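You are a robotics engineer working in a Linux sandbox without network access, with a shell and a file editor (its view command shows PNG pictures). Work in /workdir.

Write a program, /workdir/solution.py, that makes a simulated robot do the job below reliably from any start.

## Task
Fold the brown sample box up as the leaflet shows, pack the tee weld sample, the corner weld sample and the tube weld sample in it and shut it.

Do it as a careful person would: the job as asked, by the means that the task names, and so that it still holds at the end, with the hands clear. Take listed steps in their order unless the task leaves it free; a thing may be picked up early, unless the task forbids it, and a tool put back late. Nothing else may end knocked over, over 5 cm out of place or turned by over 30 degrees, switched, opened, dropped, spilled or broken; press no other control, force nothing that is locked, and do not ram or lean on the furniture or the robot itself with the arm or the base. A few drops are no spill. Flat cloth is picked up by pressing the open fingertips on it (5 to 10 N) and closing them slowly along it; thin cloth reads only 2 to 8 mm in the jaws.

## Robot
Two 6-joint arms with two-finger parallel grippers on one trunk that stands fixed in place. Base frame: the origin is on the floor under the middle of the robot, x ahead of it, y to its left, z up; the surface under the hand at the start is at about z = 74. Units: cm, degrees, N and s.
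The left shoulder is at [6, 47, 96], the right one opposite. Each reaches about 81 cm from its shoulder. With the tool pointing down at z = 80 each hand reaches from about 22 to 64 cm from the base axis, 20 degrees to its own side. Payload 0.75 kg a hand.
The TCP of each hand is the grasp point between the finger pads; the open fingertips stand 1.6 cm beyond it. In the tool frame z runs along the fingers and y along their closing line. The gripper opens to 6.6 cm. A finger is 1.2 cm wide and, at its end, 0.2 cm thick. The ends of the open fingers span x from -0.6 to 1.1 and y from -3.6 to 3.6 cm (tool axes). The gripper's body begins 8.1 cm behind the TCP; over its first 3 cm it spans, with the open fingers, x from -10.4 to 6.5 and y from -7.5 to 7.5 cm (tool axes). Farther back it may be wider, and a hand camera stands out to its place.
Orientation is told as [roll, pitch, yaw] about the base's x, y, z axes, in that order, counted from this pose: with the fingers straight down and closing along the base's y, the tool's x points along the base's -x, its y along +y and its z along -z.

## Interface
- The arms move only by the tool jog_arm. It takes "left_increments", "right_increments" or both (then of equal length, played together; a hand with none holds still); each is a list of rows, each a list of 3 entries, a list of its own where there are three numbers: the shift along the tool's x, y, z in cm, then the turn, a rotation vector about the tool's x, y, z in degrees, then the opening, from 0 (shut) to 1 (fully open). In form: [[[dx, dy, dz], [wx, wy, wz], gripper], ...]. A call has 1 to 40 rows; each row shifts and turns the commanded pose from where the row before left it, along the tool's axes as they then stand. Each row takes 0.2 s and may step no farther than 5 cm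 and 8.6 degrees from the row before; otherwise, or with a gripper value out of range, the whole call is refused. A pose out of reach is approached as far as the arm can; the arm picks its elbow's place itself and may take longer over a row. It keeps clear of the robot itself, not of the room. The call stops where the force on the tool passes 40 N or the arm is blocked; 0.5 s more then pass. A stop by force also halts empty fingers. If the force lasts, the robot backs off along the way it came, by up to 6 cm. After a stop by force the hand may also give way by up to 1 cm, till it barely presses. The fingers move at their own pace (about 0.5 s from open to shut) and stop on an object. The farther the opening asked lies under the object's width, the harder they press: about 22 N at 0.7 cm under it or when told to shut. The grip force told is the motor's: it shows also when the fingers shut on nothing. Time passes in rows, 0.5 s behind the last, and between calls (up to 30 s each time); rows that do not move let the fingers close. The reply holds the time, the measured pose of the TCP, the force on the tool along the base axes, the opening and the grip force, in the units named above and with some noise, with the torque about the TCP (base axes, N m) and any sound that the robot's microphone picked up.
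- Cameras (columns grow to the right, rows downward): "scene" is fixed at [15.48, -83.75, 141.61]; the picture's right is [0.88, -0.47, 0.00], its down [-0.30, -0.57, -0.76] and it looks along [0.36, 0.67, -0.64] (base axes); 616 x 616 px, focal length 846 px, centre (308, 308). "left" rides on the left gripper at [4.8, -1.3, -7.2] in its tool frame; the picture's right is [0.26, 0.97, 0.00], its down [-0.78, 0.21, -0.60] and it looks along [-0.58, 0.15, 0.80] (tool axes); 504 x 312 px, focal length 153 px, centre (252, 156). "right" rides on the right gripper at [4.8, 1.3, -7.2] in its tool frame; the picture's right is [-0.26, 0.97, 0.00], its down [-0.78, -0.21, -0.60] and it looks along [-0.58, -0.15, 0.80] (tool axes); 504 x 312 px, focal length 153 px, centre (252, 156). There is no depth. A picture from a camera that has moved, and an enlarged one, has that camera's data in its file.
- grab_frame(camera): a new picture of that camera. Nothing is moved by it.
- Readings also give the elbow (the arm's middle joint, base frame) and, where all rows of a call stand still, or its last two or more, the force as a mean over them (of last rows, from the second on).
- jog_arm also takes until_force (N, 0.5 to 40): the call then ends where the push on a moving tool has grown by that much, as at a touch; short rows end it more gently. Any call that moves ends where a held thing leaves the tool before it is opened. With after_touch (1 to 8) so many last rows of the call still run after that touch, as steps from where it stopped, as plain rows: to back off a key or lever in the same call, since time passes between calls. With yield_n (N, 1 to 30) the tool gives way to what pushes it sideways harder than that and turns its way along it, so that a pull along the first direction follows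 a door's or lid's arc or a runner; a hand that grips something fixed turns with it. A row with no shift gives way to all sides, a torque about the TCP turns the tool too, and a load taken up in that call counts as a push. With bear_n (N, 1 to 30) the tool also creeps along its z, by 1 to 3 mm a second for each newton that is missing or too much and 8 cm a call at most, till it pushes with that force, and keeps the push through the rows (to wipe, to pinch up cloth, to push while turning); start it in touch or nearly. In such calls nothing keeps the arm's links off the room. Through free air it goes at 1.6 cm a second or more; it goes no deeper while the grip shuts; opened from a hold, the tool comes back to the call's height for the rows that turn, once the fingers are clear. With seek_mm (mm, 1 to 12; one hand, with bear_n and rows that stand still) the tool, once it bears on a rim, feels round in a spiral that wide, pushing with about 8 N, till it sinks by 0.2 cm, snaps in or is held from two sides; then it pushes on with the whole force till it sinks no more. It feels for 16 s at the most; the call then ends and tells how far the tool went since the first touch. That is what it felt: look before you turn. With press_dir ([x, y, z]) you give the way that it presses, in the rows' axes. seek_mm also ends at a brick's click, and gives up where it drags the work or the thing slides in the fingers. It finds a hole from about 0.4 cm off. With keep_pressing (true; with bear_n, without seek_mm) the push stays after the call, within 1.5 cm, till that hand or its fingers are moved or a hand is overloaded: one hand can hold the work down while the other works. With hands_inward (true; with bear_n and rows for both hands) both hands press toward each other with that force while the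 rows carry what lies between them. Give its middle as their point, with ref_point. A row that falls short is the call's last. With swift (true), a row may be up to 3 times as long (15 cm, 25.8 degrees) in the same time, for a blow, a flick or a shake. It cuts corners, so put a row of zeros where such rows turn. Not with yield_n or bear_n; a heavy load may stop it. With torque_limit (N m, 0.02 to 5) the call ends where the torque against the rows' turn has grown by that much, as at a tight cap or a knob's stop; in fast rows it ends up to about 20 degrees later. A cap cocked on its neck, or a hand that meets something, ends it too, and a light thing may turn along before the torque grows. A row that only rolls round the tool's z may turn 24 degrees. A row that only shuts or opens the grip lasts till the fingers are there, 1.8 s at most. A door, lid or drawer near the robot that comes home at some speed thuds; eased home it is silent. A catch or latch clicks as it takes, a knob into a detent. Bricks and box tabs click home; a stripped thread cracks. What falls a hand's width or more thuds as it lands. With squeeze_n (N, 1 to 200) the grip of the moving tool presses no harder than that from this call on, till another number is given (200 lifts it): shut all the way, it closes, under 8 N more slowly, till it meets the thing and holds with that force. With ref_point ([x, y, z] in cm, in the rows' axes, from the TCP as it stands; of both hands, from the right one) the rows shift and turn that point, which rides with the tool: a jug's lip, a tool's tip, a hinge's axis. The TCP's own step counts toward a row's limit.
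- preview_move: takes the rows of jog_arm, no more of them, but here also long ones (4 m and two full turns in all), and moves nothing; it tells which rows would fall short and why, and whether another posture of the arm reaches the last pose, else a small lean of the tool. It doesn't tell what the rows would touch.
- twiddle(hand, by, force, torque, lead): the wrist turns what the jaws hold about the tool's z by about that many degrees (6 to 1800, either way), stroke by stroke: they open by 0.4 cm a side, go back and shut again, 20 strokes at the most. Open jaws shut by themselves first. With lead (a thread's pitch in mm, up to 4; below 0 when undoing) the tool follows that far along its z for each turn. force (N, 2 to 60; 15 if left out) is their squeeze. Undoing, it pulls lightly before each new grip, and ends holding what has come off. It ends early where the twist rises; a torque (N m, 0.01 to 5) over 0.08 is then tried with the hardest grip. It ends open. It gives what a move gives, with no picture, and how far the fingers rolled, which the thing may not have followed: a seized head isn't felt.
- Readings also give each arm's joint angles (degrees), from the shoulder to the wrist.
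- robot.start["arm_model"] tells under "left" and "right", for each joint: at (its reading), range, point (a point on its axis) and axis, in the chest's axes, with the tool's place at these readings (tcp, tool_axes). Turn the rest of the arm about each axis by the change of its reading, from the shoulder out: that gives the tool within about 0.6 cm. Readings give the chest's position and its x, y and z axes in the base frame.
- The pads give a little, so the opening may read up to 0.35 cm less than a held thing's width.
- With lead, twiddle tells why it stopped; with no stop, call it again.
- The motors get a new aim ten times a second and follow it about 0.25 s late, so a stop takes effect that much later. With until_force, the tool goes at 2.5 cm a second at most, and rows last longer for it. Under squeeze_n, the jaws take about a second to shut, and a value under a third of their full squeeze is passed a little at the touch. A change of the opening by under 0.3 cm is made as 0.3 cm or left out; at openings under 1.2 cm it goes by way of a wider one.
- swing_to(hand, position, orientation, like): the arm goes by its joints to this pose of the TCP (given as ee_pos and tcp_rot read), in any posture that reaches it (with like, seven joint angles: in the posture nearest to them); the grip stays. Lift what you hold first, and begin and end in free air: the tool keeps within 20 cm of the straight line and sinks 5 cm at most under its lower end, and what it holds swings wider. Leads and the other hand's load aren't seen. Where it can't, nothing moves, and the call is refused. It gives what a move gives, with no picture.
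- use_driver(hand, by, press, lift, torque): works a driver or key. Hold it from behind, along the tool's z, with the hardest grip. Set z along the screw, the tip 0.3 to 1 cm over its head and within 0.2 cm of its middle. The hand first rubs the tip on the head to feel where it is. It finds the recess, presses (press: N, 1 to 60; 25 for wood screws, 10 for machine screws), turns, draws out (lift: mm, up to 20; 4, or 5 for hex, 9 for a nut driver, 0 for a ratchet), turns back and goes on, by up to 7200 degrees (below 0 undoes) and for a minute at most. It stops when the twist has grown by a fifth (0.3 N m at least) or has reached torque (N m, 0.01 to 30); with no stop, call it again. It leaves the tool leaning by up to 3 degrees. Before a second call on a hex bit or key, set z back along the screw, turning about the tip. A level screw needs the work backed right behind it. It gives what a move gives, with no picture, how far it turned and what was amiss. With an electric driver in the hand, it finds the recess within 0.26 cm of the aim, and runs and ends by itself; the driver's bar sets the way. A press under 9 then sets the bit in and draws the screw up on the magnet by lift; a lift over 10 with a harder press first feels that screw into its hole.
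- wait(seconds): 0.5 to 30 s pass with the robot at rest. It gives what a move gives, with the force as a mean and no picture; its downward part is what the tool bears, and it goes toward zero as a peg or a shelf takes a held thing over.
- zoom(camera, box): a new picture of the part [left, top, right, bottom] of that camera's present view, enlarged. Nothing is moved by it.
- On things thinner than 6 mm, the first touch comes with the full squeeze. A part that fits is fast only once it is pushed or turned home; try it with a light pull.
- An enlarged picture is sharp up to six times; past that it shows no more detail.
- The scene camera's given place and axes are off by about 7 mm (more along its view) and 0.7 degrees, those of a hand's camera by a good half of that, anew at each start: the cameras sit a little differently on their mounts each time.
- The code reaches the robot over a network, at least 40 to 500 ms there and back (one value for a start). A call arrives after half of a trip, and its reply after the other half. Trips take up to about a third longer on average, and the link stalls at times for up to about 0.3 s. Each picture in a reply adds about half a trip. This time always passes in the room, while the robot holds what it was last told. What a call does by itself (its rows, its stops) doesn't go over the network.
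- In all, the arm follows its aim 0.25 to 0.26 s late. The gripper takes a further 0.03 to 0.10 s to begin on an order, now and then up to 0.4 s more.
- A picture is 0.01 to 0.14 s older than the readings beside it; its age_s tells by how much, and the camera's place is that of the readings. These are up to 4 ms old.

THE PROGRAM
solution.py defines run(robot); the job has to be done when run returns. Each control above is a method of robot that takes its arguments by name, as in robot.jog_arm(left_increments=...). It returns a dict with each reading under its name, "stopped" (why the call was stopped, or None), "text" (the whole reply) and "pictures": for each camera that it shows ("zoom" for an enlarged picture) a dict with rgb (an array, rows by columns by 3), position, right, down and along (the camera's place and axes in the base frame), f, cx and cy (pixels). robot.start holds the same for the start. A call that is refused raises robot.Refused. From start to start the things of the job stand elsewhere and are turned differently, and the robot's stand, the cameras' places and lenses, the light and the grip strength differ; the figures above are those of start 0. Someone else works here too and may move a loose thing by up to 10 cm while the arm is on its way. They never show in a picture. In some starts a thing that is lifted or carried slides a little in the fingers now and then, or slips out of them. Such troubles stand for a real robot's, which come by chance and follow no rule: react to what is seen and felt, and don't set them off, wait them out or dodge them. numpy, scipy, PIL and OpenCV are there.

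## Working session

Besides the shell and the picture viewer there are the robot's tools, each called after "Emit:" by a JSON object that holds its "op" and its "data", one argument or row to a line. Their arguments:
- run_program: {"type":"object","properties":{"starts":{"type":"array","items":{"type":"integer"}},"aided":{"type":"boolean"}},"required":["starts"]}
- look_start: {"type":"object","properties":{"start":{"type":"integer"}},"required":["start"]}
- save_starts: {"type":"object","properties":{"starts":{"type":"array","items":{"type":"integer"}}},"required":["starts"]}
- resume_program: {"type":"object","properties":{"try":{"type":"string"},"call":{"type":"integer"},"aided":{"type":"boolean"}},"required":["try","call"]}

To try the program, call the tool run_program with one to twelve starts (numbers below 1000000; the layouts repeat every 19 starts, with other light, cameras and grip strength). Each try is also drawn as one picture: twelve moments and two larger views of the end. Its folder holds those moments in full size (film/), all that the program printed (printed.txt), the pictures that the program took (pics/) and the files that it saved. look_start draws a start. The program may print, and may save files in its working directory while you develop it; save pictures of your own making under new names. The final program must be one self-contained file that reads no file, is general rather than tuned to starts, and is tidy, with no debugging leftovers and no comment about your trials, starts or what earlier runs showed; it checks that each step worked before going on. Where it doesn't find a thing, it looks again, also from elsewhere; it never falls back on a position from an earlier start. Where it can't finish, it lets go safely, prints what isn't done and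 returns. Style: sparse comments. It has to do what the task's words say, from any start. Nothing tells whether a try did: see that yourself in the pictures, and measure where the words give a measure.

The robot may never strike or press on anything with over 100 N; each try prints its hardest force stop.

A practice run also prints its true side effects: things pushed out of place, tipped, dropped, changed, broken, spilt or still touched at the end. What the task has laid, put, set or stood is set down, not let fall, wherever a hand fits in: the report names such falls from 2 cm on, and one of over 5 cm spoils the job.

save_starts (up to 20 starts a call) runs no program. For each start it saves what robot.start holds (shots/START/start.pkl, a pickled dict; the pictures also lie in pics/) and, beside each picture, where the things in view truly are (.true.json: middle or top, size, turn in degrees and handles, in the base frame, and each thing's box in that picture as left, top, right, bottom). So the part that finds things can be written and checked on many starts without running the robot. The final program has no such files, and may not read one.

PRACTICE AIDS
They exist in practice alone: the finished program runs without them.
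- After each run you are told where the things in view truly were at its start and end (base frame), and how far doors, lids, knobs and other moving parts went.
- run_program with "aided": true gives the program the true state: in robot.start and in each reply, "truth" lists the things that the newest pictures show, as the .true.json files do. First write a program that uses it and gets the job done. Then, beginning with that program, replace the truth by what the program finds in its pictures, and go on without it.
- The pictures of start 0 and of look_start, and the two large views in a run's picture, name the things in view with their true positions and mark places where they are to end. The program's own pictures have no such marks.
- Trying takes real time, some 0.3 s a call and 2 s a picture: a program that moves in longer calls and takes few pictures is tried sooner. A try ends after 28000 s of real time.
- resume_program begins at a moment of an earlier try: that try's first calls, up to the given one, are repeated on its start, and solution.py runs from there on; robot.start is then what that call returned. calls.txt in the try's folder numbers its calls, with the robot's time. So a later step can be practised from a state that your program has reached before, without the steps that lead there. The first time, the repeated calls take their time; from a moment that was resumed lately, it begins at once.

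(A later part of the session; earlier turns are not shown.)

```bash
cd /workdir; cat src/i_all.py; cat dev/dbg.py; cat dev/mk.sh; cat dev/h1.py; cat dev/lr.sh dev/lg.sh
```

```text
# ---------------------------------------------------------------- the whole job

FEET = {stage: [(s * x, y, 0) for x, y in points for s in SIDES] for stage, points in {
    'ears': [(15, -2), (15, 2), (9, -5.5)], 'front': [(9, -8.5)], 'roll': [(9, -7.5)],
    'back': [(6, -3.5), (6, 20)], 'leaves': [(6, -3.5), (6, 20)], 'lid': [(6, -5.5)]}.items()}


class Job(Packer):
    def choose_place(self, stage, angles, liked, plans):
        """Notes the place nearest to the liked one where the table bears the box and the hands can do a stage's steps."""
        now, best = self.box, (-np.inf, None)
        self.box = Box(now.place, angles)
        plans = [plan() for plan in plans]
        changes = np.array(list(product(np.arange(-12, 12.1, 1.5), np.arange(-18, 18.1, 1.5), range(-24, 25, 6))))
        for cost, place in sorted(zip(length(changes / (7, 7, 20)), liked + changes), key=lambda c: c[0]):
            if 2 - cost <= best[0]:
                break
            self.box = Box(place, angles)
            if self.inland(self.box.world(FEET[stage])).min() > 0 and apart(self.card_balls(), self.leaflet) > 1:
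                margin = 2
                for i, plan in enumerate(plans):
                    margin = min(margin, (self.share(*plan) or [-np.inf])[0])
                    if margin - cost <= best[0]:
                        plans.insert(0, plans.pop(i))
                        break
                else:
                    best = (margin - cost, place)
        self.box = now
        note('place', stage, best)
        if best[1] is None:
            raise Trouble('there is no room to fold the box')
        self.places[stage] = best[1]

    def plan_places(self, side=1):
        """Where each stage is done: with the lid pointing ahead and to the left or, failing that, to the right."""
        def liked(x, y, yaw):
            return vec(x, y * side, 90 + side * (yaw - 90))

        tray = {**WALLS, **TRAY}
        try:
            self.choose_place('ears', {**WALLS, **dict.fromkeys(EARS, -30)}, liked(37.5, -5, -42),
                              [partial(self.side_plan, s) for s in SIDES] + [partial(self.ear_plan, name) for name in EARS])
            self.choose_place('front', WALLS, liked(42, 0, -52), [partial(self.tilt_plan, 'front')])
            self.choose_place('roll', {**WALLS, 'front': 44}, liked(39.5, -2.5, -44), [self.roll_plan, self.right_plan])
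            self.choose_place('back', tray, liked(38, 0, -36), [partial(self.tilt_plan, 'back')])
            self.choose_place('leaves', {**tray, 'back': 42}, liked(34, -6, -36),
                              [partial(plan, name) for plan in (self.bend_plan, self.crease_plan) for name in LEAVES])
            self.choose_place('lid', {**tray, 'back': 40, 'flap': 60, **dict.fromkeys(LEAVES[:2], 95)}, liked(35, -1, -33), [self.shut_plan])
        except Trouble:
            if side < 0:
                raise
            self.plan_places(-1)

    def placed(self, stage, within):
        return self.box.off(self.places[stage]) < (within if self.inland(self.box.world(FEET[stage])).min() > -1 else 1.3)

    def bring(self, stage, within):
        """Drags or carries the box to the place for a stage, unless it is near enough."""
        for strokes in range(14):
            if self.placed(stage, within):
                return
            (self.carry if self.locked else self.drag)(self.places[stage])
            within = max(1.3, 0.3 * strokes)
        raise Trouble('the box does not come to its place')

    def insist(self, what, step, done, stage=None, tries=4):
        """Repeats a step until it has worked: after trouble from a fresh look, and at another place if this one is cramped."""
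        cramped = None
        for attempt in range(tries):
            if not self.doubts and done():
                break
            self.whim = 0.4 * attempt
            try:
                if self.doubts:
                    self.relook()
                if stage and cramped:
                    self.choose_place(stage, self.box.angles, self.box.place, [lambda: cramped.plan])
                if stage and not done():
                    self.bring(stage, 0 if cramped else 3)
                cramped = None
                if not done():
                    note('STEP', what, attempt)
                    step()
            except Trouble as trouble:
                note('TROUBLE', what, trouble)
                snap(self)
                cramped = trouble if isinstance(trouble, Cramped) else None
                self.recover()
        failed, self.whim = self.doubts or not done(), 0
        if failed:
            raise Trouble('could not ' + what)

    def settle(self, stage):
        self.insist('bring the box within reach', partial(self.bring, stage, 1.3), partial(self.placed, stage, 1.3))

    def clear_the_way(self):
        stops = [self.box.place, *self.drag_stops(self.places['ears']), *self.places.values()]
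        swept = np.concatenate([Box(a).towards(b, t).bent(TRAY if i >= len(stops) - 4 else {}).spots()[::2]
                                for i, (a, b) in enumerate(zip(stops, stops[1:])) for t in np.linspace(0, 1, 9)])
        for name in SAMPLES:
            self.insist('put the %s sample aside' % name, partial(self.park, name, swept), lambda: not self.in_the_way(name, swept), tries=6)

    def reached(self, name, angle):
        return lambda: self.box.angles[name] > angle

    def prepare(self):
        self.find_things()
        views = self.take_stock(4)
        self.table = table_sides(views)
        self.spot_samples(views)
        self.plan_places()
        save(self, 'survey')
        self.clear_the_way()
        save(self, 'cleared')
        self.settle('ears')
        self.take_stock(4)

    def fold_sides(self):
        for s in SIDES:
            self.insist('fold a side up', partial(self.fold_side, s), self.reached(('side', s), 76), 'ears', tries=6)
        save(self, 'sides')
        for name in EARS:
            self.insist('fold an ear in', partial(self.fold_ear, name), self.reached(name, 62), 'ears')

    def fold_front(self):
        self.insist('raise the front wall', partial(self.raise_wall, 'front'), self.reached('front', 30), 'front', tries=5)
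        save(self, 'raised')
        self.insist('lock the front wall', self.lock_front, lambda: self.locked, 'roll', tries=7)

    def lock_front(self):
        self.right_sides()
        self.roll_front()

    def fold_back(self):
        self.insist('raise the back wall', partial(self.raise_wall, 'back'), lambda: self.box.angles['back'] + self.box.angles['base'] > 33, 'back')

    def fold_leaf(self, name):
        (self.bend if self.box.angles[name] < 24 else self.crease)(name)

    def fold_leaves(self):
        for least in ((24, 24, 24), (90, 90, 50)):
            for name, angle in zip(LEAVES, least):
                self.insist('fold the wings and the flap', partial(self.fold_leaf, name), self.reached(name, angle), 'leaves', tries=5)
            save(self, 'leaves%d' % angle)

    def pack_all(self):
        self.insist('set the tray down', self.lower, lambda: self.box.angles['base'] < 10)
        self.settle('lid')
        save(self, 'carried')
        for name in SAMPLES:
            self.insist('pack the %s sample' % name, partial(self.pack, name), partial(self.packed, name), tries=7)

    def shut_lid(self):
        self.insist('shut the lid', self.shut, lambda: self.box.angles['back'] + self.box.angles['lid'] > 166, 'lid')
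        self.withdraw()


STAGES = {'finding the things': Job.prepare, 'folding the sides and ears': Job.fold_sides, 'locking the front wall': Job.fold_front,
          'raising the back wall': Job.fold_back, 'folding the wings and the flap': Job.fold_leaves,
          'packing the samples': Job.pack_all, 'shutting the lid': Job.shut_lid}


def run(robot):
    job, left = Job(robot), list(STAGES)
    try:
        while left:
            STAGES[left[0]](job)
            left.pop(0)
    except Trouble as trouble:
        print('Gave up: %s. Not done: %s.' % (trouble, ', '.join(left)))
        try:
            job.withdraw()
        except Trouble:
            print('The hands could not draw back fully.')


import pickle, base64, zlib, time, traceback
np.set_printoptions(precision=2,suppress=True,linewidth=200)
_log=open('log.txt','w'); _G={'spy':None,'v':None}
def note(*a):
    _log.write(' '.join(str(round(float(x),2)) if isinstance(x,(float,np.floating)) else str(x) for x in a).replace('np.float64','').replace('\n',' ')+'\n'); _log.flush()
def tparse(r):
    t=r.get('truth',[]); t=t['things'] if isinstance(t,dict) else t
    return {x['name'].replace('brown sample box ','').replace('brown sample box','box'):x for x in t}
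SHORT={'left side':('ls',('side',-1)),'right side':('rs',('side',1)),'left front ear':('lfe',('front ear',-1)),'right front ear':('rfe',('front ear',1)),'left back ear':('lbe',('back ear',-1)),'right back ear':('rbe',('back ear',1)),'front wall':('fw','front'),'wall top':('wt','top'),'inner wall':('iw','inner'),'back wall':('bw','back'),'lid':('lid','lid'),'left lid wing':('lw',('wing',-1)),'right lid wing':('rw',('wing',1)),'lid flap':('fl','flap')}
def angs(j,T,box=None):
    box=box or j.box; out=[]
    for k,(s,n) in SHORT.items():
        e=box.angles[n]+(box.angles['base'] if n=='back' else 0); t=T[k]['now'] if k in T else None
        if n in j.locked and (t is None or abs(t-e)<15) or j.locked and 'ear' in k and (t is None or abs(t-e)<15): continue
        if abs(e)>1 or t is not None and abs(t)>1: out.append(f"{s}={e:.0f}"+(f"/{t:.0f}" if t is not None else ''))
    if box.angles['base']>1: out.append(f"base={box.angles['base']:.0f}")
    out.append(str(box.place.round(1)))
    if 'box' in T: d=box.place-[*T['box']['centre'][:2],T['box']['yaw']]; d[2]=wrap(d[2]); out.append('err'+str(d.round(1))+(f" TILT {T['box']['tilt']}" if T['box']['tilt'] else ''))
    return ' '.join(out)
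class Spy:
    def __init__(s,robot,n=0): s._r=robot; s.n=n; s.start=robot.start; s.Refused=robot.Refused; s.clock=0; s.T={}; s.aided='truth' in robot.start; _G['spy']=s; s.t0=time.time()
    def __getattr__(s,k):
        f=getattr(s._r,k)
        def g(**kw):
            r=f(**kw); s.n+=1; s.clock=r.get('clock',s.clock)
            if k=='grab_frame': _G['md5']=hashlib.md5(np.ascontiguousarray(r['pictures'][kw['camera']]['rgb']).tobytes()).hexdigest()
            if k in('jog_arm','wait','swing_to'): s.T={}
            else: s.T.update(tparse(r))
            for l in r['text'].split('\n'):
                if any(w in l.lower() for w in ('click','thud','sound','heard','crack')): note('  SOUND',l[:150])
            if k=='jog_arm':
                if r['stopped']: note('  STOP',s.n,r['stopped'][:120])
                for l in r['text'].split('\n'):
                    if any(w in l for w in ('short','clear','reach','itself')): note('  TEXT',s.n,l[:200])
            return r
        return g
def stamp(j): return f'#{j.robot.n} t={j.robot.clock:.0f}'
def snap(j,p=(0,0,2),half=18,tag='',*vals):
    if not j.box: return
    v=_G['v']; P=j.box.world(p); u,w=v.project(P); s=half*v.f/((P-v.eye)@v.axes[:,2])
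    s=min(s,307); u=np.clip(u,s,616-s); w=np.clip(w,s,616-s)
    j.robot.zoom(camera='scene',box=[int(u-s),int(w-s),int(u+s),int(w+s)]); note('  snap',stamp(j),tag,*vals,angs(j,j.robot.T))
def peek(j,tag,*vals):
    if j.robot.aided: snap(j,(0,2,2),18,tag,*vals)
    else: note('  peek',stamp(j),tag,*vals)
def looked(j,views,box,matched,missed,wide): note('  look',stamp(j),'WIDE'*wide,f'{matched}/{missed}',angs(j,j.robot.T,box))
def spotted(j,views,found):
    T=j.robot.T; out=[]
    for k,p in found.items():
        t=T.get(k+' weld sample'); out.append(f'{k} {p.round(1)}'+(' err'+str((p-[*t['centre'][:2],t['yaw']]).round(1)) if t else ''))
    note('  spotted',stamp(j),*out)
def _plain(o):
    if isinstance(o,dict): return {k:_plain(v) for k,v in o.items()}
    if isinstance(o,list): return [_plain(v) for v in o]
    if isinstance(o,tuple): return tuple(_plain(v) for v in o)
    if type(o).__name__ in ('Box','Arm'): return ('@',type(o).__name__,_plain(o.__dict__))
    return o
def _rich(o):
    if isinstance(o,dict): return {k:_rich(v) for k,v in o.items()}
    if isinstance(o,list): return [_rich(v) for v in o]
    if isinstance(o,tuple) and len(o)==3 and isinstance(o[0],str) and o[0]=='@':
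        x=globals()[o[1]].__new__(globals()[o[1]]); x.__dict__.update(_rich(o[2])); return x
    if isinstance(o,tuple): return tuple(_rich(v) for v in o)
    return o
class Enough(Exception): pass
import hashlib
_view,_relook=Bench.view,Bench.relook
def _v(j,camera):
    v=_view(j,camera); _G.setdefault('views',[]).append(dict(cam=camera,md5=_G['md5'],eye=v.eye,axes=v.axes,f=v.f,centre=v.centre,q=getattr(v,'q',None))); return v
def _r(j,hoped=()):
    _G['views']=[]; d=dict(n=j.robot.n,box=_plain(j.box),hoped=dict(hoped),doubts=list(j.doubts),locked=list(j.locked),arms={h:(a.q+a.offset,a.gap) for h,a in j.rig.arms.items()},shoulders={h:a.shoulder for h,a in j.rig.arms.items()},table=j.table,by=traceback.extract_stack()[-2].name)
    try: return _relook(j,hoped)
    finally:
        d.update(views=_G['views'],found=_plain(j.box),truth=dict(j.robot.T))
        with open('looks.pkl','ab') as f: pickle.dump(d,f)
Bench.view,Bench.relook=_v,_r
def save(j,name):
    d={k:v for k,v in j.__dict__.items() if k not in('robot','rig','sightings','rng')}
    pickle.dump(dict(job=_plain(d),arms=_plain(j.rig.arms),n=j.robot.n,scene=_G['pic'],stage=_G['stage']),open(f'ck_{name}.pkl','wb'))
    note('CHECKPOINT',name,stamp(j),f'real {time.time()-j.robot.t0:.0f}')
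    if name==UNTIL: raise Enough
def run(robot):
    if STATE is None or robot.start.get('clock',0)<1:
        j=Job(Spy(robot)); _G['pic']={**robot.start['pictures']['scene'],'rgb':np.zeros((4,4,3),np.uint8)}; first=0
    else:
        d=min((pickle.loads(zlib.decompress(base64.b64decode(x))) for x in STATE),key=lambda d:sum(length(d['arms'][h][2]['told'][0]-robot.start[h+'_ee_pos']) for h in HANDS)); j=Job.__new__(Job); j.__dict__.update(_rich(d['job'])); j.robot=Spy(robot,d['n']); j.rng=np.random.default_rng(0); j.sightings=[]; j.surveyed=[]
        j.press=7; j.rig=Rig.__new__(Rig); j.rig.robot=j.robot; j.rig.arms=_rich(d['arms']); j.rig.heard=''; j.rig.carrying=None; j.rig.adrift=False; j.rig.take(robot.start); _G['pic']=d['scene']; first=d['stage']
    _G['v']=View(_G['pic'])
    try:
        if 'experiment' in globals(): return experiment(j)
        for i,(name,stage) in list(enumerate(STAGES.items()))[first:]:
            _G['stage']=i; stage(j); _G['stage']=i+1; save(j,stage.__name__)
        note('DONE',stamp(j))
    except Enough: pass
    except Trouble as e:
        note('GAVE UP',e); snap(j)
    except Exception:
        note('CRASH',traceback.format_exc()[-900:])
#!/bin/sh
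# mk.sh [UNTIL] ["checkpoint.pkl ..."] [extra.py]
cd /workdir; cat src/*.py dev/dbg.py $3 > solution.py
python3 - "$1" $2 >> solution.py <<'EOP'
import sys,base64,zlib,pickle
print('UNTIL=%r'%sys.argv[1])
B=[open(f,'rb').read() for f in sys.argv[2:]]
print('STATE=%r'%([base64.b64encode(zlib.compress(b)).decode() for b in B] or None))
for f,b in zip(sys.argv[2:],B): print(f,'resume at call',pickle.loads(b)['n'],file=sys.stderr)
EOP
python3 -m py_compile solution.py
_peek=peek
def peek(j,tag,*vals):
    _peek(j,tag,*vals)
    if not _G.get('aborted') and tag==[None,None,None,'half','down'][int(abs(j.robot.start['left_ee_pos'][0])*100)%5]:
        _G['aborted']=1; raise Trouble('TEST ABORT')
#!/bin/sh
# lr.sh RUN 'grep' [lines]
grep -E "$2" /workdir/runs/$1/log.txt | sed -E "s/(${D:-lbe|rbe})=[0-9/-]+ //g; s/array|np.float64//g; s/([0-9]\.[0-9]{2})[0-9]+/\1/g; s/ +/ /g; s/[()]//g" | cut -c1-${W:-140} | head -${3:-30}
#!/bin/sh
# lg.sh RUN_START 'from pattern' [lines]: a tidy piece of one log
cd /workdir; sed -n "/$2/,\$p" runs/$1/log.txt | grep -vE "${X:-sample\?|  gap|misses}" | sed -E 's/array//g; s/([0-9]\.[0-9]{2})[0-9]+/\1/g; s/ +/ /g; s/[()]//g' | head -${3:-30} | cut -c1-${W:-190}
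```

```bash
cd /workdir; cat src/h_pack.py; cat src/c_box.py
```

```text
# ---------------------------------------------------------------- the samples

SLOTS = {'tee': (-5, 0.3), 'corner': (0, 0.3), 'tube': (5, 0.3)}
JAWS = {'tee': (0.1, 2.4), 'corner': (0.1, 2.4), 'tube': (1.8, 4.6)}
GRIP_TILTS = [(a, 0) for a in (0, 15, -15, 28, -28, 40, -40)] + list(product((0, 20, -20), (9, -9, 18, -18)))
DETOURS = [[]] + [[(x * s, y) for x, y in stops[first:]] for s in SIDES for first in (0, 1)
                  for stops in ([(13.8, 24), (13.8, 7), (9, 0.5)], [(19, 18), (19, 0)])]


class Packer(Lidder):
    def carry_line(self, name, goal, via):
        """The places (x, y, yaw), in the box's axes, by which a sample gets to a goal."""
        start = vec(*self.box.local((*self.samples[name][:2], TABLE))[:2], wrap(self.samples[name][2] - self.box.place[2]))
        stops, t = np.array([start[:2], *via, goal[:2]]), np.linspace(0, 1, 12)
        along = np.r_[0, np.cumsum(length(np.diff(stops, axis=0)) + 0.01)]
        return np.stack([*(np.interp(t * along[-1], along, c) for c in stops.T), start[2] + (goal[2] - start[2]) * t], 1)

    def transfer_way(self, name, course, turned, tilt):
        """The jaws take a sample by its upright part and carry it low, round the lid and over the wall."""
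        R, way = tool(turned) @ ry(tilt[0]), []
        low, line = 0.85 + lowest(R), self.carry_line(name, *course)
        skews = tilt[1] * np.linspace(1, -2, len(line)).clip(0)
        for (x, y, _), A, skew, S in zip(line, rz(line[:, 2]), skews, rx(skews)):
            high = (5 if self.locked and abs(x) < 20 and abs(y) < 17 else 2.8) + abs(skew) / 20
            way.append((vec(x, y, low + high) + A[:, 1] * SAMPLES[name][2], A @ R @ S, 0, NO_PUSH))
        first, last = ((vec(*p[:2], low + abs(R[2, 1]) * JAWS[name][1] / 4), R, JAWS[name][1] / SPAN, NO_PUSH) for p, R, _, _ in (way[0], way[-1]))
        return [(first[0] + UP * 7, *first[1:]), first, *way, last]

    def plan_transfer(self, name, goals, vias):
        def clear(course):
            load = np.array([(*self.box.world((x, y, 5.8)), 4) for x, y, _ in self.carry_line(name, *course)])
            return self.inland(load).min() > min(2, *self.inland(load[[0, -1]])) - 0.5 and apart(load[1:], np.r_[lid, self.leaflet]) > 0

        best, walls, lid = (-np.inf, None), self.card_balls(above=1), self.card_balls(above=4.6)
        courses = list(filter(clear, product(goals, vias)))
        if not courses:
            return None
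        ways = Ways(partial(self.transfer_way, name), lambda course, turned, tilt: abs(tilt[0]) / 14 + abs(tilt[1]) / 8 + len(course[1]) / 6,
                    courses, range(0, 360, 45 if name == 'tube' else 180), GRIP_TILTS)
        ways.cost += length(np.diff(ways.p, axis=1)).sum(1) / 40 + length(np.diff(ways.R[..., 0], axis=1)).sum(1) / 5
        for hand in HANDS:
            other = self.rig[OTHER[hand]]
            idle = other.balls(other.solve(*self.aside(other.name)[:2]), 1)
            kinds, bodies, margins = self.postures(hand, ways)
            scores = np.minimum(margins, 3) - ways.cost[kinds] - self.whim * self.rng.random(len(kinds))
            for i in np.argsort(-scores):
                if scores[i] > best[0]:
                    balls = np.linspace(bodies[i, :-1, 0], bodies[i, 1:, 0], 3, endpoint=False)
                    gap = min(apart(balls, lid).min() - 0.5, apart(balls[..., 6:, :], walls).min(), apart(balls, idle).min() - 1)
                    if gap > 0:
                        best = max(best, (scores[i] + min(gap - 2, 0), (hand, ways.kinds[kinds[i]])), key=lambda b: b[0])
        return best[1]

    def peer(self, hand, spot, askew):
        """A hand's goal above a spot, its jaws turned as near as may be to a bearing."""
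        ways = Ways(lambda facing, lean, towards: [(self.box.local(vec(*spot[:2], TABLE + 10)), self.box.axes.T @ tool(facing, lean, towards), 1, NO_PUSH)],
                    lambda facing, lean, towards: lean / 25 + abs(sin(facing - askew)) * 2, range(0, 360, 20), (0, 20, 40), range(0, 360, 45))
        kinds, bodies, margins = self.postures(hand, ways)
        if len(kinds):
            arm = self.rig[hand]
            turned = np.abs(arm.solve(self.box.world(ways.p[kinds, 0]), self.box.axes @ ways.R[kinds, 0]) - arm.q).max(1)
            margins = np.minimum(margins, apart(bodies[:, 0, 0], self.card_balls(above=1)))
            return ways.way(*ways.kinds[kinds[(np.minimum(margins, 3) - ways.cost[kinds] - turned / 200).argmax()]])[0]

    def search(self, name):
        """Looks for a sample round its last known place, then all over the table."""
        last = self.samples.pop(name, None)
        spots = [] if last is None else [last]
        for spot in spots + [(32, 25), (32, -25), (48, 18), (48, -18), (35, 0), (55, 0), (30, 42), (30, -42), (50, -38)]:
            hand, views = HANDS[int(spot[1] < 0)], []
            for askew in (0, 90):
                goal = self.peer(hand, spot, askew)
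                if goal:
                    self.hover(**{hand: (goal[0] + UP * 5, *goal[1:]), OTHER[hand]: self.local_aside(OTHER[hand])})
                    views.append(self.view(hand))
            if name in self.spot_samples(views + [self.view('scene')]):
                return
        raise Trouble('the %s sample is not to be found' % name)

    def transfer(self, name, choice):
        if not choice:
            raise Trouble('no hand can move the %s sample' % name)
        (hand, kind), expected = choice, self.samples[name]
        note('transfer', name, choice)
        arm, way = self.rig[hand], self.transfer_way(name, *kind)
        self.let_go()
        self.hover(**{hand: self.peer(hand, expected, expected[2] + 90) or way[0], OTHER[hand]: self.local_aside(OTHER[hand])})
        views = [self.view(hand)]
        self.hover(**{hand: (*way[0][:2], 0.8)})
        if name not in self.spot_samples(views + [self.view(hand)], expected):
            return self.search(name)
        place, period = self.samples[name], {'tee': 180, 'corner': 360, 'tube': 90}[name]
        place[2] -= period * np.round((place[2] - expected[2]) / period)
        if Box(place).off(expected) > 4:
            return
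        way, (x, y, yaw) = self.transfer_way(name, *kind), kind[0][0]
        self.go(**{hand: [(way[1][0] + UP * 3, *way[1][1:]), way[1]]}, free=True)
        self.go(**{hand: (None, None, 0)}, rest=3)
        self.rig.carrying = hand
        try:
            for leg, step in ((way[2], 1), (way[3:-1], 1.6), ((way[-1][0] + UP * 1.2,), 1), ((way[-1][0] + UP * 0.1 + UP * 0.2 * bool(self.locked),), 0.5)):
                note('  gap', arm.gap)
                if arm.gap < JAWS[name][0]:
                    raise Trouble('the %s sample is not in the jaws' % name)
                self.go(**{hand: leg}, step=step, free=step > 0.5)
        except Trouble:
            if arm.gap > JAWS[name][0]:
                k = 2 + np.argmin([length(point[0][:2] - self.tip(hand)[:2]) for point in way[2:-1]])
                self.go(**{hand: way[k:1:-1] + [(way[1][0] + UP * 0.1,)]}, step=1)
            self.samples[name] = vec(*arm.pose()[0][:2], place[2])
            raise
        self.rig.carrying = None
        self.samples[name] = vec(*self.box.world((x, y, 0))[:2], self.box.place[2] + yaw)
        self.go(**{hand: [(None, None, way[-1][2] * 0.85), (), (), (way[-1][0] + UP * 9,)]})
        self.go(**{hand: (None, None, 0.8)})
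        if name not in self.spot_samples([self.view(hand)], self.samples[name]):
            self.search(name)

    def packed(self, name):
        if name not in self.samples:
            return False
        x, y, yaw = self.samples[name]
        corners = self.box.local(vec(x, y, TABLE) + sample_parts(name)[0] @ rz(-yaw))
        return (np.abs(corners[:, :2] - (0, 0.2)) < (8.2, 4.2)).all()

    def plan_rest(self, name, swept, liking):
        """The way to the best liked of the free spots that lie clear of the card."""
        spots, yaw = GRID[::5, ::5].reshape(-1, 3), wrap(self.samples[name][2] - self.box.place[2])
        things = [(swept, 6.3), (self.leaflet, 9)] + [(place[None], 8) for other, place in self.samples.items() if other != name]
        reach = gap_to(np.array([arm.shoulder for arm in self.rig.arms.values()]), spots)
        slack = np.min([gap_to(points, spots) - gap for points, gap in things] + [self.inland(spots) - 4.5, spots[:, 0] - 24, reach - 22, 65 - reach], 0)
        costs = gap_to(liking[None], spots) - 5 * np.minimum(slack, 2) + 2 * np.maximum(reach - 56, 0)
        spots = spots[slack > 0][np.argsort(costs[slack > 0])]
        for i in range(0, min(len(spots), 64), 8):
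            choice = self.plan_transfer(name, [(*self.box.local(spot)[:2], yaw + twist) for spot in spots[i:i + 8] for twist in (0, 60, -60)], [[]])
            if choice:
                return choice

    def pack(self, name):
        """Takes a sample to its place in the box or, if no hand can do that, to a spot nearer to it."""
        if name not in self.samples:
            return self.search(name)
        self.relook()
        goals = [(*SLOTS[name], yaw) for yaw in range(-270, 271, 90 if name == 'tube' else 180)]
        self.transfer(name, self.plan_transfer(name, goals, DETOURS) or self.plan_rest(name, self.box.spots(), self.box.origin))

    def in_the_way(self, name, swept):
        return name not in self.samples or gap_to(swept, self.samples[name]) < 5.5 - self.whim

    def park(self, name, swept):
        """Sets a sample down clear of where the card will be."""
        if name not in self.samples:
            return self.search(name)
        self.transfer(name, self.plan_rest(name, swept, self.samples[name]))

# ---------------------------------------------------------------- the box

TABLE = 74.0
HALF_CARD = 0.15
SIDE_X, SIDE_END, EAR_Y, WALL_Y, HEIGHT = 9.15, 13.05, 5.32, 5.65, 3.91
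TOP_Y, INNER_Y, INNER_END = 9.56, 10.24, 13.81
WING_X, WING_END, FLAP_Y, FLAP_END = 8.77, 11.83, 19.87, 22.9
MIDDLE = vec(0, 4, 0)


def mirrored(half):
    return half + [(-x, y) for x, y in half[::-1]]


def blank_panels():
    """Per panel: parent, direction away from its crease, the crease's distance, outline on the flat blank."""
    panels = {
        'base': (None, (0, -1), -WALL_Y, mirrored([(SIDE_X, -WALL_Y), (SIDE_X, WALL_Y)])),
        'front': ('base', (0, -1), WALL_Y, mirrored([(9.27, -TOP_Y), (9.27, -6.18), (SIDE_X, -WALL_Y)])),
        'top': ('front', (0, -1), TOP_Y, mirrored([(8.85, -INNER_Y), (8.85, -TOP_Y)])),
        'inner': ('top', (0, -1), INNER_Y, mirrored([(8.56, -INNER_END), (8.85, -INNER_Y)])),
        'back': (None, (0, 1), WALL_Y, mirrored([(SIDE_X, WALL_Y), (SIDE_X, TOP_Y)])),
        'lid': ('back', (0, 1), TOP_Y, mirrored([(WING_X, TOP_Y), (WING_X, FLAP_Y)])),
        'flap': ('lid', (0, 1), FLAP_Y, mirrored([(8.2, FLAP_Y), (7.08, FLAP_END)]))}
    for s in (1, -1):
        for name, parent, away, crease, outline in (
                ('side', 'base', (s, 0), SIDE_X, [(SIDE_X, -5.33), (SIDE_END, -5.33), (SIDE_END, 5.33), (SIDE_X, 5.33)]),
                ('front ear', ('side', s), (0, -1), EAR_Y,
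                 [(9.47, -10.27), (11.82, -10.27), (12.85, -8.28), (12.85, -EAR_Y), (9.47, -EAR_Y)]),
                ('back ear', ('side', s), (0, 1), EAR_Y, [(9.48, EAR_Y), (12.85, EAR_Y), (12.85, 7.95), (11.87, 9.9), (9.48, 9.9)]),
                ('tab', 'inner', None, 0, [(3.46, -14.11), (6.57, -14.11), (6.75, -INNER_END), (3.29, -INNER_END)]),
                ('wing', 'lid', (s, 0), WING_X, [(WING_X, 10.15), (9.35, 10.3), (9.97, 10.71), (10.61, 11.42), (11.23, 12.32),
                                                 (WING_END, 13.56), (WING_END, 17.94), (WING_X, 19.13)])):
            panels[name, s] = (parent, away, crease, [(s * x, y) for x, y in outline][::s])
    return panels


class Panel:
    def __init__(self, parent, away, crease, outline):
        self.parent, self.away = parent, away and vec(*away, 0)
        self.pivot = away and self.away * crease + UP * HALF_CARD
        self.corners = np.c_[outline, np.full(len(outline), HALF_CARD)]
        sides = np.roll(self.corners, -1, 0) - self.corners
        self.normals = np.array([unit(np.cross(d, UP)) for d in sides])
        counts = (np.linalg.norm(sides, axis=1) / 0.4).astype(int)
        self.rim = np.array([a + d * (i + 0.5) / n for a, d, n in zip(self.corners, sides, counts) for i in range(n)])
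        self.rim_normals = np.repeat(self.normals, counts, 0)
        middle = self.corners.mean(0)
        self.spots = np.r_[self.rim[::4], (self.rim[::10] + middle) / 2, [middle]]

    def holds(self, points):
        return (points @ self.normals.T < (self.corners * self.normals).sum(1)).all(-1)


PANELS = {name: Panel(*data) for name, data in blank_panels().items()}
CREASES = [name for name, panel in PANELS.items() if panel.away is not None]


class Box:
    """Place (x, y, yaw) and crease angles. Its own axes: X along the long side, Y towards the lid.
    The angles of the base and the back wall both count from the table, about the crease between them."""

    def __init__(self, place, angles=()):
        self.place = np.array(place, float)
        self.angles = {**dict.fromkeys(CREASES, 0.), **dict(angles)}
        self.origin, self.axes = vec(*self.place[:2], TABLE), rz(self.place[2])

    def bent(self, angles):
        return Box(self.place, {**self.angles, **angles})

    def world(self, p):
        return self.origin + np.asarray(p, float) @ self.axes.T

    def spots(self):
        return np.concatenate([PANELS[name].spots @ R.T + t for name, (R, t) in self.frames().items()])

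    def off(self, place):
        """How far the box is from a place, with three degrees counting as a centimetre."""
        return max(length(self.place[:2] - place[:2]), abs(wrap(self.place[2] - place[2])) / 3)

    def towards(self, place, share):
        """The box part of the way to a place, turning about the middle of the blank."""
        a, b = self.world(MIDDLE), Box(place).world(MIDDLE)
        return centred(a + (b - a) * share, self.place[2] + wrap(place[2] - self.place[2]) * share).bent(self.angles)

    def local(self, p):
        return (np.asarray(p, float) - self.origin) @ self.axes

    def frames(self):
        frames = {None: (self.axes, self.origin)}
        for name, panel in PANELS.items():
            R, t = frames[panel.parent]
            if self.angles.get(name):
                Q = turn(np.cross(panel.away, UP) * self.angles[name])
                R, t = R @ Q, t + R @ (panel.pivot - Q @ panel.pivot)
            frames[name] = (R, t)
        del frames[None]
        return frames


def centred(middle, yaw):
    return Box((*(middle - rz(yaw) @ MIDDLE)[:2], yaw))


def card_depth(frames, eye, rays):
    """How far along each ray the nearest panel lies."""
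    depth = np.full(len(rays), np.inf)
    for name, (R, t) in frames.items():
        o, d = (eye - t) @ R, rays @ R
        far = (HALF_CARD - o[2]) / np.where(np.abs(d[:, 2]) < 1e-6, 1e-6, d[:, 2])
        depth = np.where((far > 0) & (far < depth) & PANELS[name].holds(o + d * far[:, None]), far, depth)
    return depth
```

```bash
cd /workdir; cat src/b_arm.py; cat dev/ck.py
```

```text
# ---------------------------------------------------------------- arms

DOWN = np.diag([-1., 1., -1.])
UPPER, UPPER_BEND, FORE, WRIST = 30.59, 11.23, 30.0, 19.98
TIP = vec(0.45, 0, 1.61)
SPAN = 6.6
FRICTION = vec(0.28, 0.7, 0.55, 0.1, 0.13, 0.24)
STIFFNESS = vec(43, 265, 227, 10, 37, 10.4)
LIMITS = np.array([[-170, 170], [-100, 68], [25, 174], [-170, 170], [12, 123], [-171, 171]])
FINGER_BALLS = np.array([(0, 0, -1.2, 0.8), (-0.1, 0.2, -3.2, 1.5), (-0.4, 0.6, -6.2, 2.7)])
RAIL_BALLS = np.array([(-0.7, 6, -10, 2.6), (-0.7, 2.4, -10, 2.9)])
HAND_BALLS = np.r_[FINGER_BALLS, FINGER_BALLS * [1, -1, 1, 1], RAIL_BALLS, RAIL_BALLS * [1, -1, 1, 1],
                   [(-0.7, 0, -13.4, 3.3), (4.3, 0, -9, 2.1), (-8.7, 0, -13.2, 3.2), (-4.5, 0, -14.5, 2.3), (-0.45, 0, -17, 3.6), (-0.45, 0, -21.6, 3.6)]]
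JAW_SHIFTS = np.outer(np.repeat([1, -1, 0], [3, 3, 10]), (0, SPAN / 2, 0))


class Arm:
    """Kinematics and state of one arm. Poses are those of the middle of the fingertips."""

    def __init__(self, name, reading):
        self.name = name
        self.side = 1 if name == 'left' else -1
        self.shoulder = np.add(reading['chest position'], reading['arm_model'][name]['point'][1])
        self.offset, self.mount, self.drift = np.zeros((3, 6))
        self.read(reading)
        picture, (p, R) = reading['pictures'][name], self.told
        self.camera = ((picture['position'] - p) @ R - TIP, R.T @ np.stack([picture[k] for k in ('right', 'down', 'along')], 1))
        self.grip = min(1., self.gap / SPAN)
        self.resume()

    def read(self, r):
        a, s = r[self.name + '_joint angles'], -self.side
        rough = vec(s * a[0], a[1], a[3], s * a[4], a[5], s * a[6])
        R = Rotation.from_euler('xyz', r[self.name + '_tcp_rot'], degrees=True).as_matrix() @ DOWN
        self.told = (vec(*r[self.name + '_ee_pos']), R)
        fine = self.ik(self.told[0] + R @ TIP, R, rough)
        self.q = fine if fine is not None and np.abs(fine - rough).max() < 0.4 else rough
        self.gap = r[self.name + '_finger_gap']
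        self.force = vec(*r[self.name + '_wrist_force'])

    def chain(self, q):
        q = np.moveaxis(q, -1, 0)
        A = rz(q[0])
        elbow = self.shoulder + (A @ ry(q[1] + UPPER_BEND))[..., 2] * UPPER
        F = A @ ry(q[1] + q[2] - 90)
        return elbow, elbow + F[..., 0] * FORE, F @ rx(q[3]) @ ry(q[4]) @ rx(q[5]) @ ry(90)

    def fk(self, q):
        _, wrist, R = self.chain(q)
        return wrist + R @ (TIP + [0, 0, WRIST]), R

    def pose(self):
        return self.fk(self.q + self.offset)

    def solve(self, p, R):
        """The joint angles for poses, with the wrist bent the usual way; NaN where out of reach."""
        d = p - R @ (TIP + [0, 0, WRIST]) - self.shoulder
        far = np.where((length(d) > 8) & (length(d) < UPPER + FORE - 0.002), length(d), np.nan)
        waist = np.degrees(np.arctan2(d[..., 1], d[..., 0]))
        upper = np.degrees(np.arctan2(length(d[..., :2]), d[..., 2]) - np.arccos((UPPER**2 + far**2 - FORE**2) / (2 * UPPER * far)))
        bend = 180 - np.degrees(np.arccos((UPPER**2 + FORE**2 - far**2) / (2 * UPPER * FORE)))
        M = (rz(waist) @ ry(upper + bend - 90)).swapaxes(-1, -2) @ R @ ry(-90)
        wrist = np.arctan2(M[..., 1, 0], -M[..., 2, 0]), np.arccos(M[..., 0, 0].clip(-1, 1)), np.arctan2(M[..., 0, 1], M[..., 0, 2])
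        return np.stack([waist, upper - UPPER_BEND, bend + UPPER_BEND, *np.degrees(wrist)], -1)

    def ik(self, p, R, near):
        """The joint angles for a pose that lie nearest to the given ones, or None."""
        q = self.solve(p, R)
        options = [near + wrap(o - near) for o in (q, q * [1, 1, 1, 1, -1, 1] + [0, 0, 0, 180, 0, 180])]
        return None if np.isnan(q).any() else min(options, key=lambda o: np.abs(o - near).sum())

    def ease(self, q):
        """How many degrees postures stay away from the joints' ends and from a stretched arm or wrist."""
        return np.nan_to_num(np.minimum(q - LIMITS[:, 0], LIMITS[:, 1] - q).min(-1), nan=-99)

    def balls(self, q, grip):
        elbow, wrist, R = (a[..., None, :] if i < 2 else a for i, a in enumerate(self.chain(q)))
        hand = HAND_BALLS[:, :3] + np.multiply.outer(grip, JAW_SHIFTS) + TIP + [0, 0, WRIST]
        centres = np.concatenate([wrist + hand @ R.swapaxes(-1, -2), wrist + (elbow - wrist) * vec(0.25, 0.5, 0.75, 1)[:, None]], -2)
        return np.concatenate([centres, np.ones_like(centres[..., :1]) * np.r_[HAND_BALLS[:, 3], [4.5] * 4][:, None]], -1)

    def commanded(self, q, push):
        bend = self.give(q, push) * (length(push) > 4)[..., None] if push.any() else 0
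        return q - self.offset + bend + [0, -1, -0.5, 0, 0, 0]

    def bodies(self, q, grip, push=np.zeros(3)):
        """The arm's balls where it truly is, and where its command puts it for the robot's own guard."""
        return np.stack([self.balls(q, grip), self.balls(self.commanded(q, push), grip)], -3)

    def give(self, q, push):
        """How far the joints yield when the fingertips push with this force."""
        tips = self.fk(q[..., None, :] + 0.01 * np.eye(7, 6))[0]
        levers = (tips[..., :6, :] - tips[..., 6:, :]) / np.radians(0.01) / 100
        return np.degrees((levers * push[..., None, :]).sum(-1) / STIFFNESS)

    def trail(self, q):
        """How far the command has to lead the joints, for their weight and for their friction on the present heading."""
        elbow, wrist, R = self.chain(q)
        load = (1.5 * (elbow - self.shoulder) + wrist - elbow + 5 * R[:, 2]) @ rz(q[0])[:, 0] / 40 - 1.37
        sag = vec(0, -1.15 - 0.7 * load, -0.45, np.cross(R[:, 2], UP) @ (wrist - elbow) / 21, 0, 0)
        return sag + self.drift + (FRICTION + vec(0, 0.5 * load, 0, 0, 0, 0)) * self.heading

    def orders(self, path, gently=False):
        """The poses to command for a path, with the joints' sag, friction and give made up for."""
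        q, out = self.q, []
        for p, R, grip, push in path:
            want = self.ik(p, R, q + self.offset)
            bend = self.give(want, push) if push.any() else np.zeros(6)
            want = want - self.offset
            drive = want - q + (bend - self.bend) * (np.abs(want - q) < 0.03) * ((FRICTION < 0.3) | (np.linalg.norm(push) > 8))
            swing = 0.25 if gently else 2
            self.heading = np.clip(self.heading + np.clip(drive / 0.06, -swing, swing), -1, 1)
            q, self.bend, self.push, self.goal, self.grip = want, bend, push, (p, R), grip
            P, Q = self.fk(q + bend + self.trail(q))
            out.append((P - Q @ TIP, Q, grip))
        return out

    def rows(self, orders):
        out = []
        for P, Q, grip in orders:
            p, R = self.cmd
            out.append([(R.T @ (P - p)).tolist(), turn_of(R.T @ Q).tolist(), float(grip)])
            self.cmd = (P, Q)
        return out

    def resume(self):
        self.cmd, self.goal, self.heading = self.told, self.pose(), np.zeros(6)
        self.push, self.bend = np.zeros(3), np.zeros(6)

    def lag(self):
        q = self.ik(self.cmd[0] + self.cmd[1] @ TIP, self.cmd[1], self.q)
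        return np.zeros(6) if q is None else q - self.q

    def learn_sag(self, before):
        moved = (np.abs(self.q - before) > 1.0) & (np.abs(self.heading) > 0.99)
        self.drift = self.drift + 0.4 * moved * np.clip(self.lag() - self.trail(self.q), -1, 1)


class Rig:
    def __init__(self, robot):
        self.robot = robot
        self.arms = {h: Arm(h, robot.start) for h in HANDS}
        self.reply, self.heard, self.carrying, self.adrift = robot.start, '', None, False

    def __getitem__(self, hand):
        return self.arms[hand]

    def take(self, reply):
        self.reply = reply
        self.heard += ' '.join(re.findall(r'heard:(.*)', reply['text']))
        for arm in self.arms.values():
            arm.read(reply)

    def move(self, ways, step=1.5, spin=6., free=False, rest=0, **options):
        """Moves the hands together through their waypoints (p, R, opening, push); None keeps a value."""
        last = {h: (*self[h].goal, self[h].grip, self[h].push) for h in ways}
        paths = {h: [] for h in ways}
        for k in range(max(map(len, ways.values()))):
            ends, n = {}, 1
            for h, way in ways.items():
                point = tuple(way[k]) if k < len(way) else ()
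                ends[h] = [old if new is None else new for old, new in zip(last[h], (point + (None,) * 4))]
                n = max(n, int(np.ceil(max(np.linalg.norm(ends[h][0] - last[h][0]) / step,
                                           np.linalg.norm(turn_of(last[h][1].T @ ends[h][1])) / spin,
                                           np.linalg.norm(ends[h][3] - last[h][3]) / 3))))
            for h, (P, Q, G, F) in ends.items():
                p, R, g, f = last[h]
                w = turn_of(R.T @ Q)
                paths[h] += [(p + (P - p) * t, R @ turn(w * t), g + (G - g) * t, f + (F - f) * t)
                             for t in np.arange(1, n + 1) / n]
                last[h] = (P, Q, G, F)
        return self.play({h: path + path[-1:] * rest for h, path in paths.items()}, free, **options)

    def play(self, paths, free=False, gently=False, **options):
        before = {h: self[h].q for h in paths}
        if any(np.isnan(self[h].solve(*map(np.array, list(zip(*path))[:2]))).any() for h, path in paths.items()):
            raise Trouble('a hand cannot reach that far')
        orders = {h: self[h].orders(path, gently) for h, path in paths.items()}
        while any(orders.values()):
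            standing = {h: (*self[h].cmd, self[h].grip) for h in HANDS}
            try:
                self.take(self.robot.jog_arm(**{h + '_increments': self[h].rows(todo[:40]) for h, todo in orders.items()}, **options))
            except self.robot.Refused as refusal:
                for h in HANDS:
                    self[h].cmd, self[h].goal = standing[h][:2], self[h].pose()
                raise Trouble('a move was refused: %s' % refusal)
            stop = self.reply['stopped']
            if stop and 'left the tool' in stop and not self.carrying:
                orders = self.catch_up(orders, standing, int(re.search(r'row (\d+)', stop).group(1)) - 1)
            elif stop or 'out of reach' in self.reply['text']:
                for arm in self.arms.values():
                    arm.resume()
                self.adrift = not stop
                raise Trouble('a hand was stopped: %s' % (stop or 'out of reach'))
            else:
                orders = {h: todo[40:] for h, todo in orders.items()}
        for h in paths if free else ():
            self[h].learn_sag(before[h])

    def catch_up(self, orders, standing, done):
        """The orders left after a stop, which has set both commands to the measured poses."""
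        count = len(next(iter(orders.values()))) - done
        rest = {h: orders[h][done:] if h in orders else [standing[h]] * count for h in HANDS}
        for h, todo in rest.items():
            (p, R), (P, Q, grip) = self[h].told, todo[0]
            self[h].cmd = (p, R)
            todo[:0] = [(p + (P - p) * t, R @ turn(turn_of(R.T @ Q) * t), grip) for t in (0.25, 0.5, 0.75)]
        return rest

    def restate(self):
        """Gives the commanded poses anew, which are not known after a move has fallen short."""
        for h, arm in self.arms.items():
            turned = Rotation.from_matrix(arm.cmd[1] @ DOWN).as_euler('xyz', degrees=True)
            try:
                self.take(self.robot.swing_to(hand=h, position=arm.cmd[0].tolist(), orientation=turned.tolist(), like=list(self.reply[h + '_joint angles'])))
            except self.robot.Refused:
                return
        self.adrift = False

    def wait(self, seconds):
        self.take(self.robot.wait(seconds=seconds))


import sys
args=sys.argv[1:]; sys.argv=sys.argv[:1]
exec(open('/workdir/dev/x4.py').read())
src=open('/workdir/dev/dbg.py').read(); exec(src[src.index('def _rich'):src.index('class Enough')])
def from_ck(run,name):
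    n=int(run.split('start')[1]); d=pickle.load(open(f'/workdir/runs/{run}/ck_{name}.pkl','rb'))
    F,j=mock(n if n<39 else n%19); j.__dict__.update({k:v for k,v in _rich(d['job']).items()}); return F,j
```

```bash
cd /workdir; for s in 62 67; do echo == $s; grep -nE "STEP fold an ear|flat|share" runs/098_start$s/log.txt | sed -n '1,200p' | grep -A2 "fold an ear" | sed -E 's/array//g; s/([0-9]\.[0-9]{2})[0-9]+/\1/g; s/ +/ /g; s/[()]//g' | cut -c1-210; done
```

```text
== 62
82:STEP fold an ear in 0
83:share 2.06, 'left', 1, 15, 6, 0, 12, -90, 0
85: snap #175 t=333 flat 0.63 [-0.73 4.08 -0.36] ls=93/101 rs=94/88 lfe=-24 rfe=-39/-38 lbe=-40/23 rbe=-45/-38 fw=0/2 bw=0/-3 lid=0/2 [ 38.5 -7.4 -39.8] err[ 0.2 0.3 -4.8] TILT 1
94:STEP fold an ear in 0
95:share 1.63, 'left', 1, 8, 6, 12, 26, -90, 0
97: snap #203 t=376 flat 1.22 [-0.16 0.31 -0.3 ] ls=96/85 rs=92/88 lfe=-25/172 rfe=-38 lbe=67/4 rbe=-39/-38 [ 37.5 -5.1 -41.6] err[-0.2 0.2 -1.6]
99:STEP fold an ear in 0
100:share 1.66, 'right', -1, 0, -6, 0, 12, -30, 0
102: snap #217 t=400 flat 0.7 [0.08 0.3 0.17] ls=87/84 rs=88/88 lfe=96/92 rfe=-37/-38 lbe=67/4 rbe=-38/172 [ 37.5 -5.4 -40. ] err[-0.1 -0.1 0. ]
104:STEP fold an ear in 0
105:share 3.0, 'right', 1, 15, -6, 12, 12, -90, 0
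107: snap #231 t=425 flat 1.26 [-0.25 -0.21 -0.08] ls=86/84 rs=92/86 lfe=96 rfe=-38/167 lbe=67/4 rbe=94/95 [ 38.1 -5.5 -39.4] err[ 0.5 -0.2 0.6]
== 67
69:STEP fold an ear in 0
70:share 1.65, 'left', 1, 15, 6, 0, 12, -90, 0
73: snap #163 t=308 flat 0.71 [-0.03 0.69 -0. ] ls=94/95 rs=98/94 lfe=-36/-37 rfe=-23/-39 lbe=-37/172 rbe=-42/-39 [ 44.8 -5.8 -65.2] err[0.2 0.1 0.8]
75:STEP fold an ear in 0
76:share 1.78, 'left', 1, 15, 6, 12, 40, -90, 0
78: snap #177 t=332 flat 0.93 [ 0.12 -0.04 0.21] ls=96/89 rs=95/94 lfe=-36/167 rfe=-23 lbe=101/98 rbe=-40/-39 [ 44.6 -6. -65.6] err[ 0.2 0.7 -0.6]
80:STEP fold an ear in 0
81:share 1.35, 'right', 1, 0, -6, 12, 26, 0, 0
83: snap #191 t=355 flat 0.71 [0.56 0.58 0.1 ] ls=89/86 rs=92/94 lfe=96 rfe=-23/-39 lbe=100/98 rbe=-40/4 [ 44. -6.4 -64. ] err[ 1.6 -0.9 8. ]
92:STEP fold an ear in 0
93:share 3.0, 'right', 1, 15, -6, 12, 26, 0, 0
95: snap #219 t=401 flat 1.24 [0.39 0.14 0.04] ls=87/86 rs=101/110 lfe=96 rfe=-23/-1 lbe=99/98 rbe=96/-0 wt=0/1 [ 43.5 -3.3 -67.7] err[0.8 0.2 2.3]
97:STEP fold an ear in 1
98:share 3.0, 'right', 1, 15, -6, 12, 26, 0, 0
100: snap #230 t=417 flat 1.3 [0.01 0.07 0.06] ls=88/86 rs=99/86 lfe=96/92 rfe=6/164 lbe=97/98 rbe=96/-1 wt=0/1 [ 42.7 -3. -70.1] err[0.3 0.1 1.9]
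```

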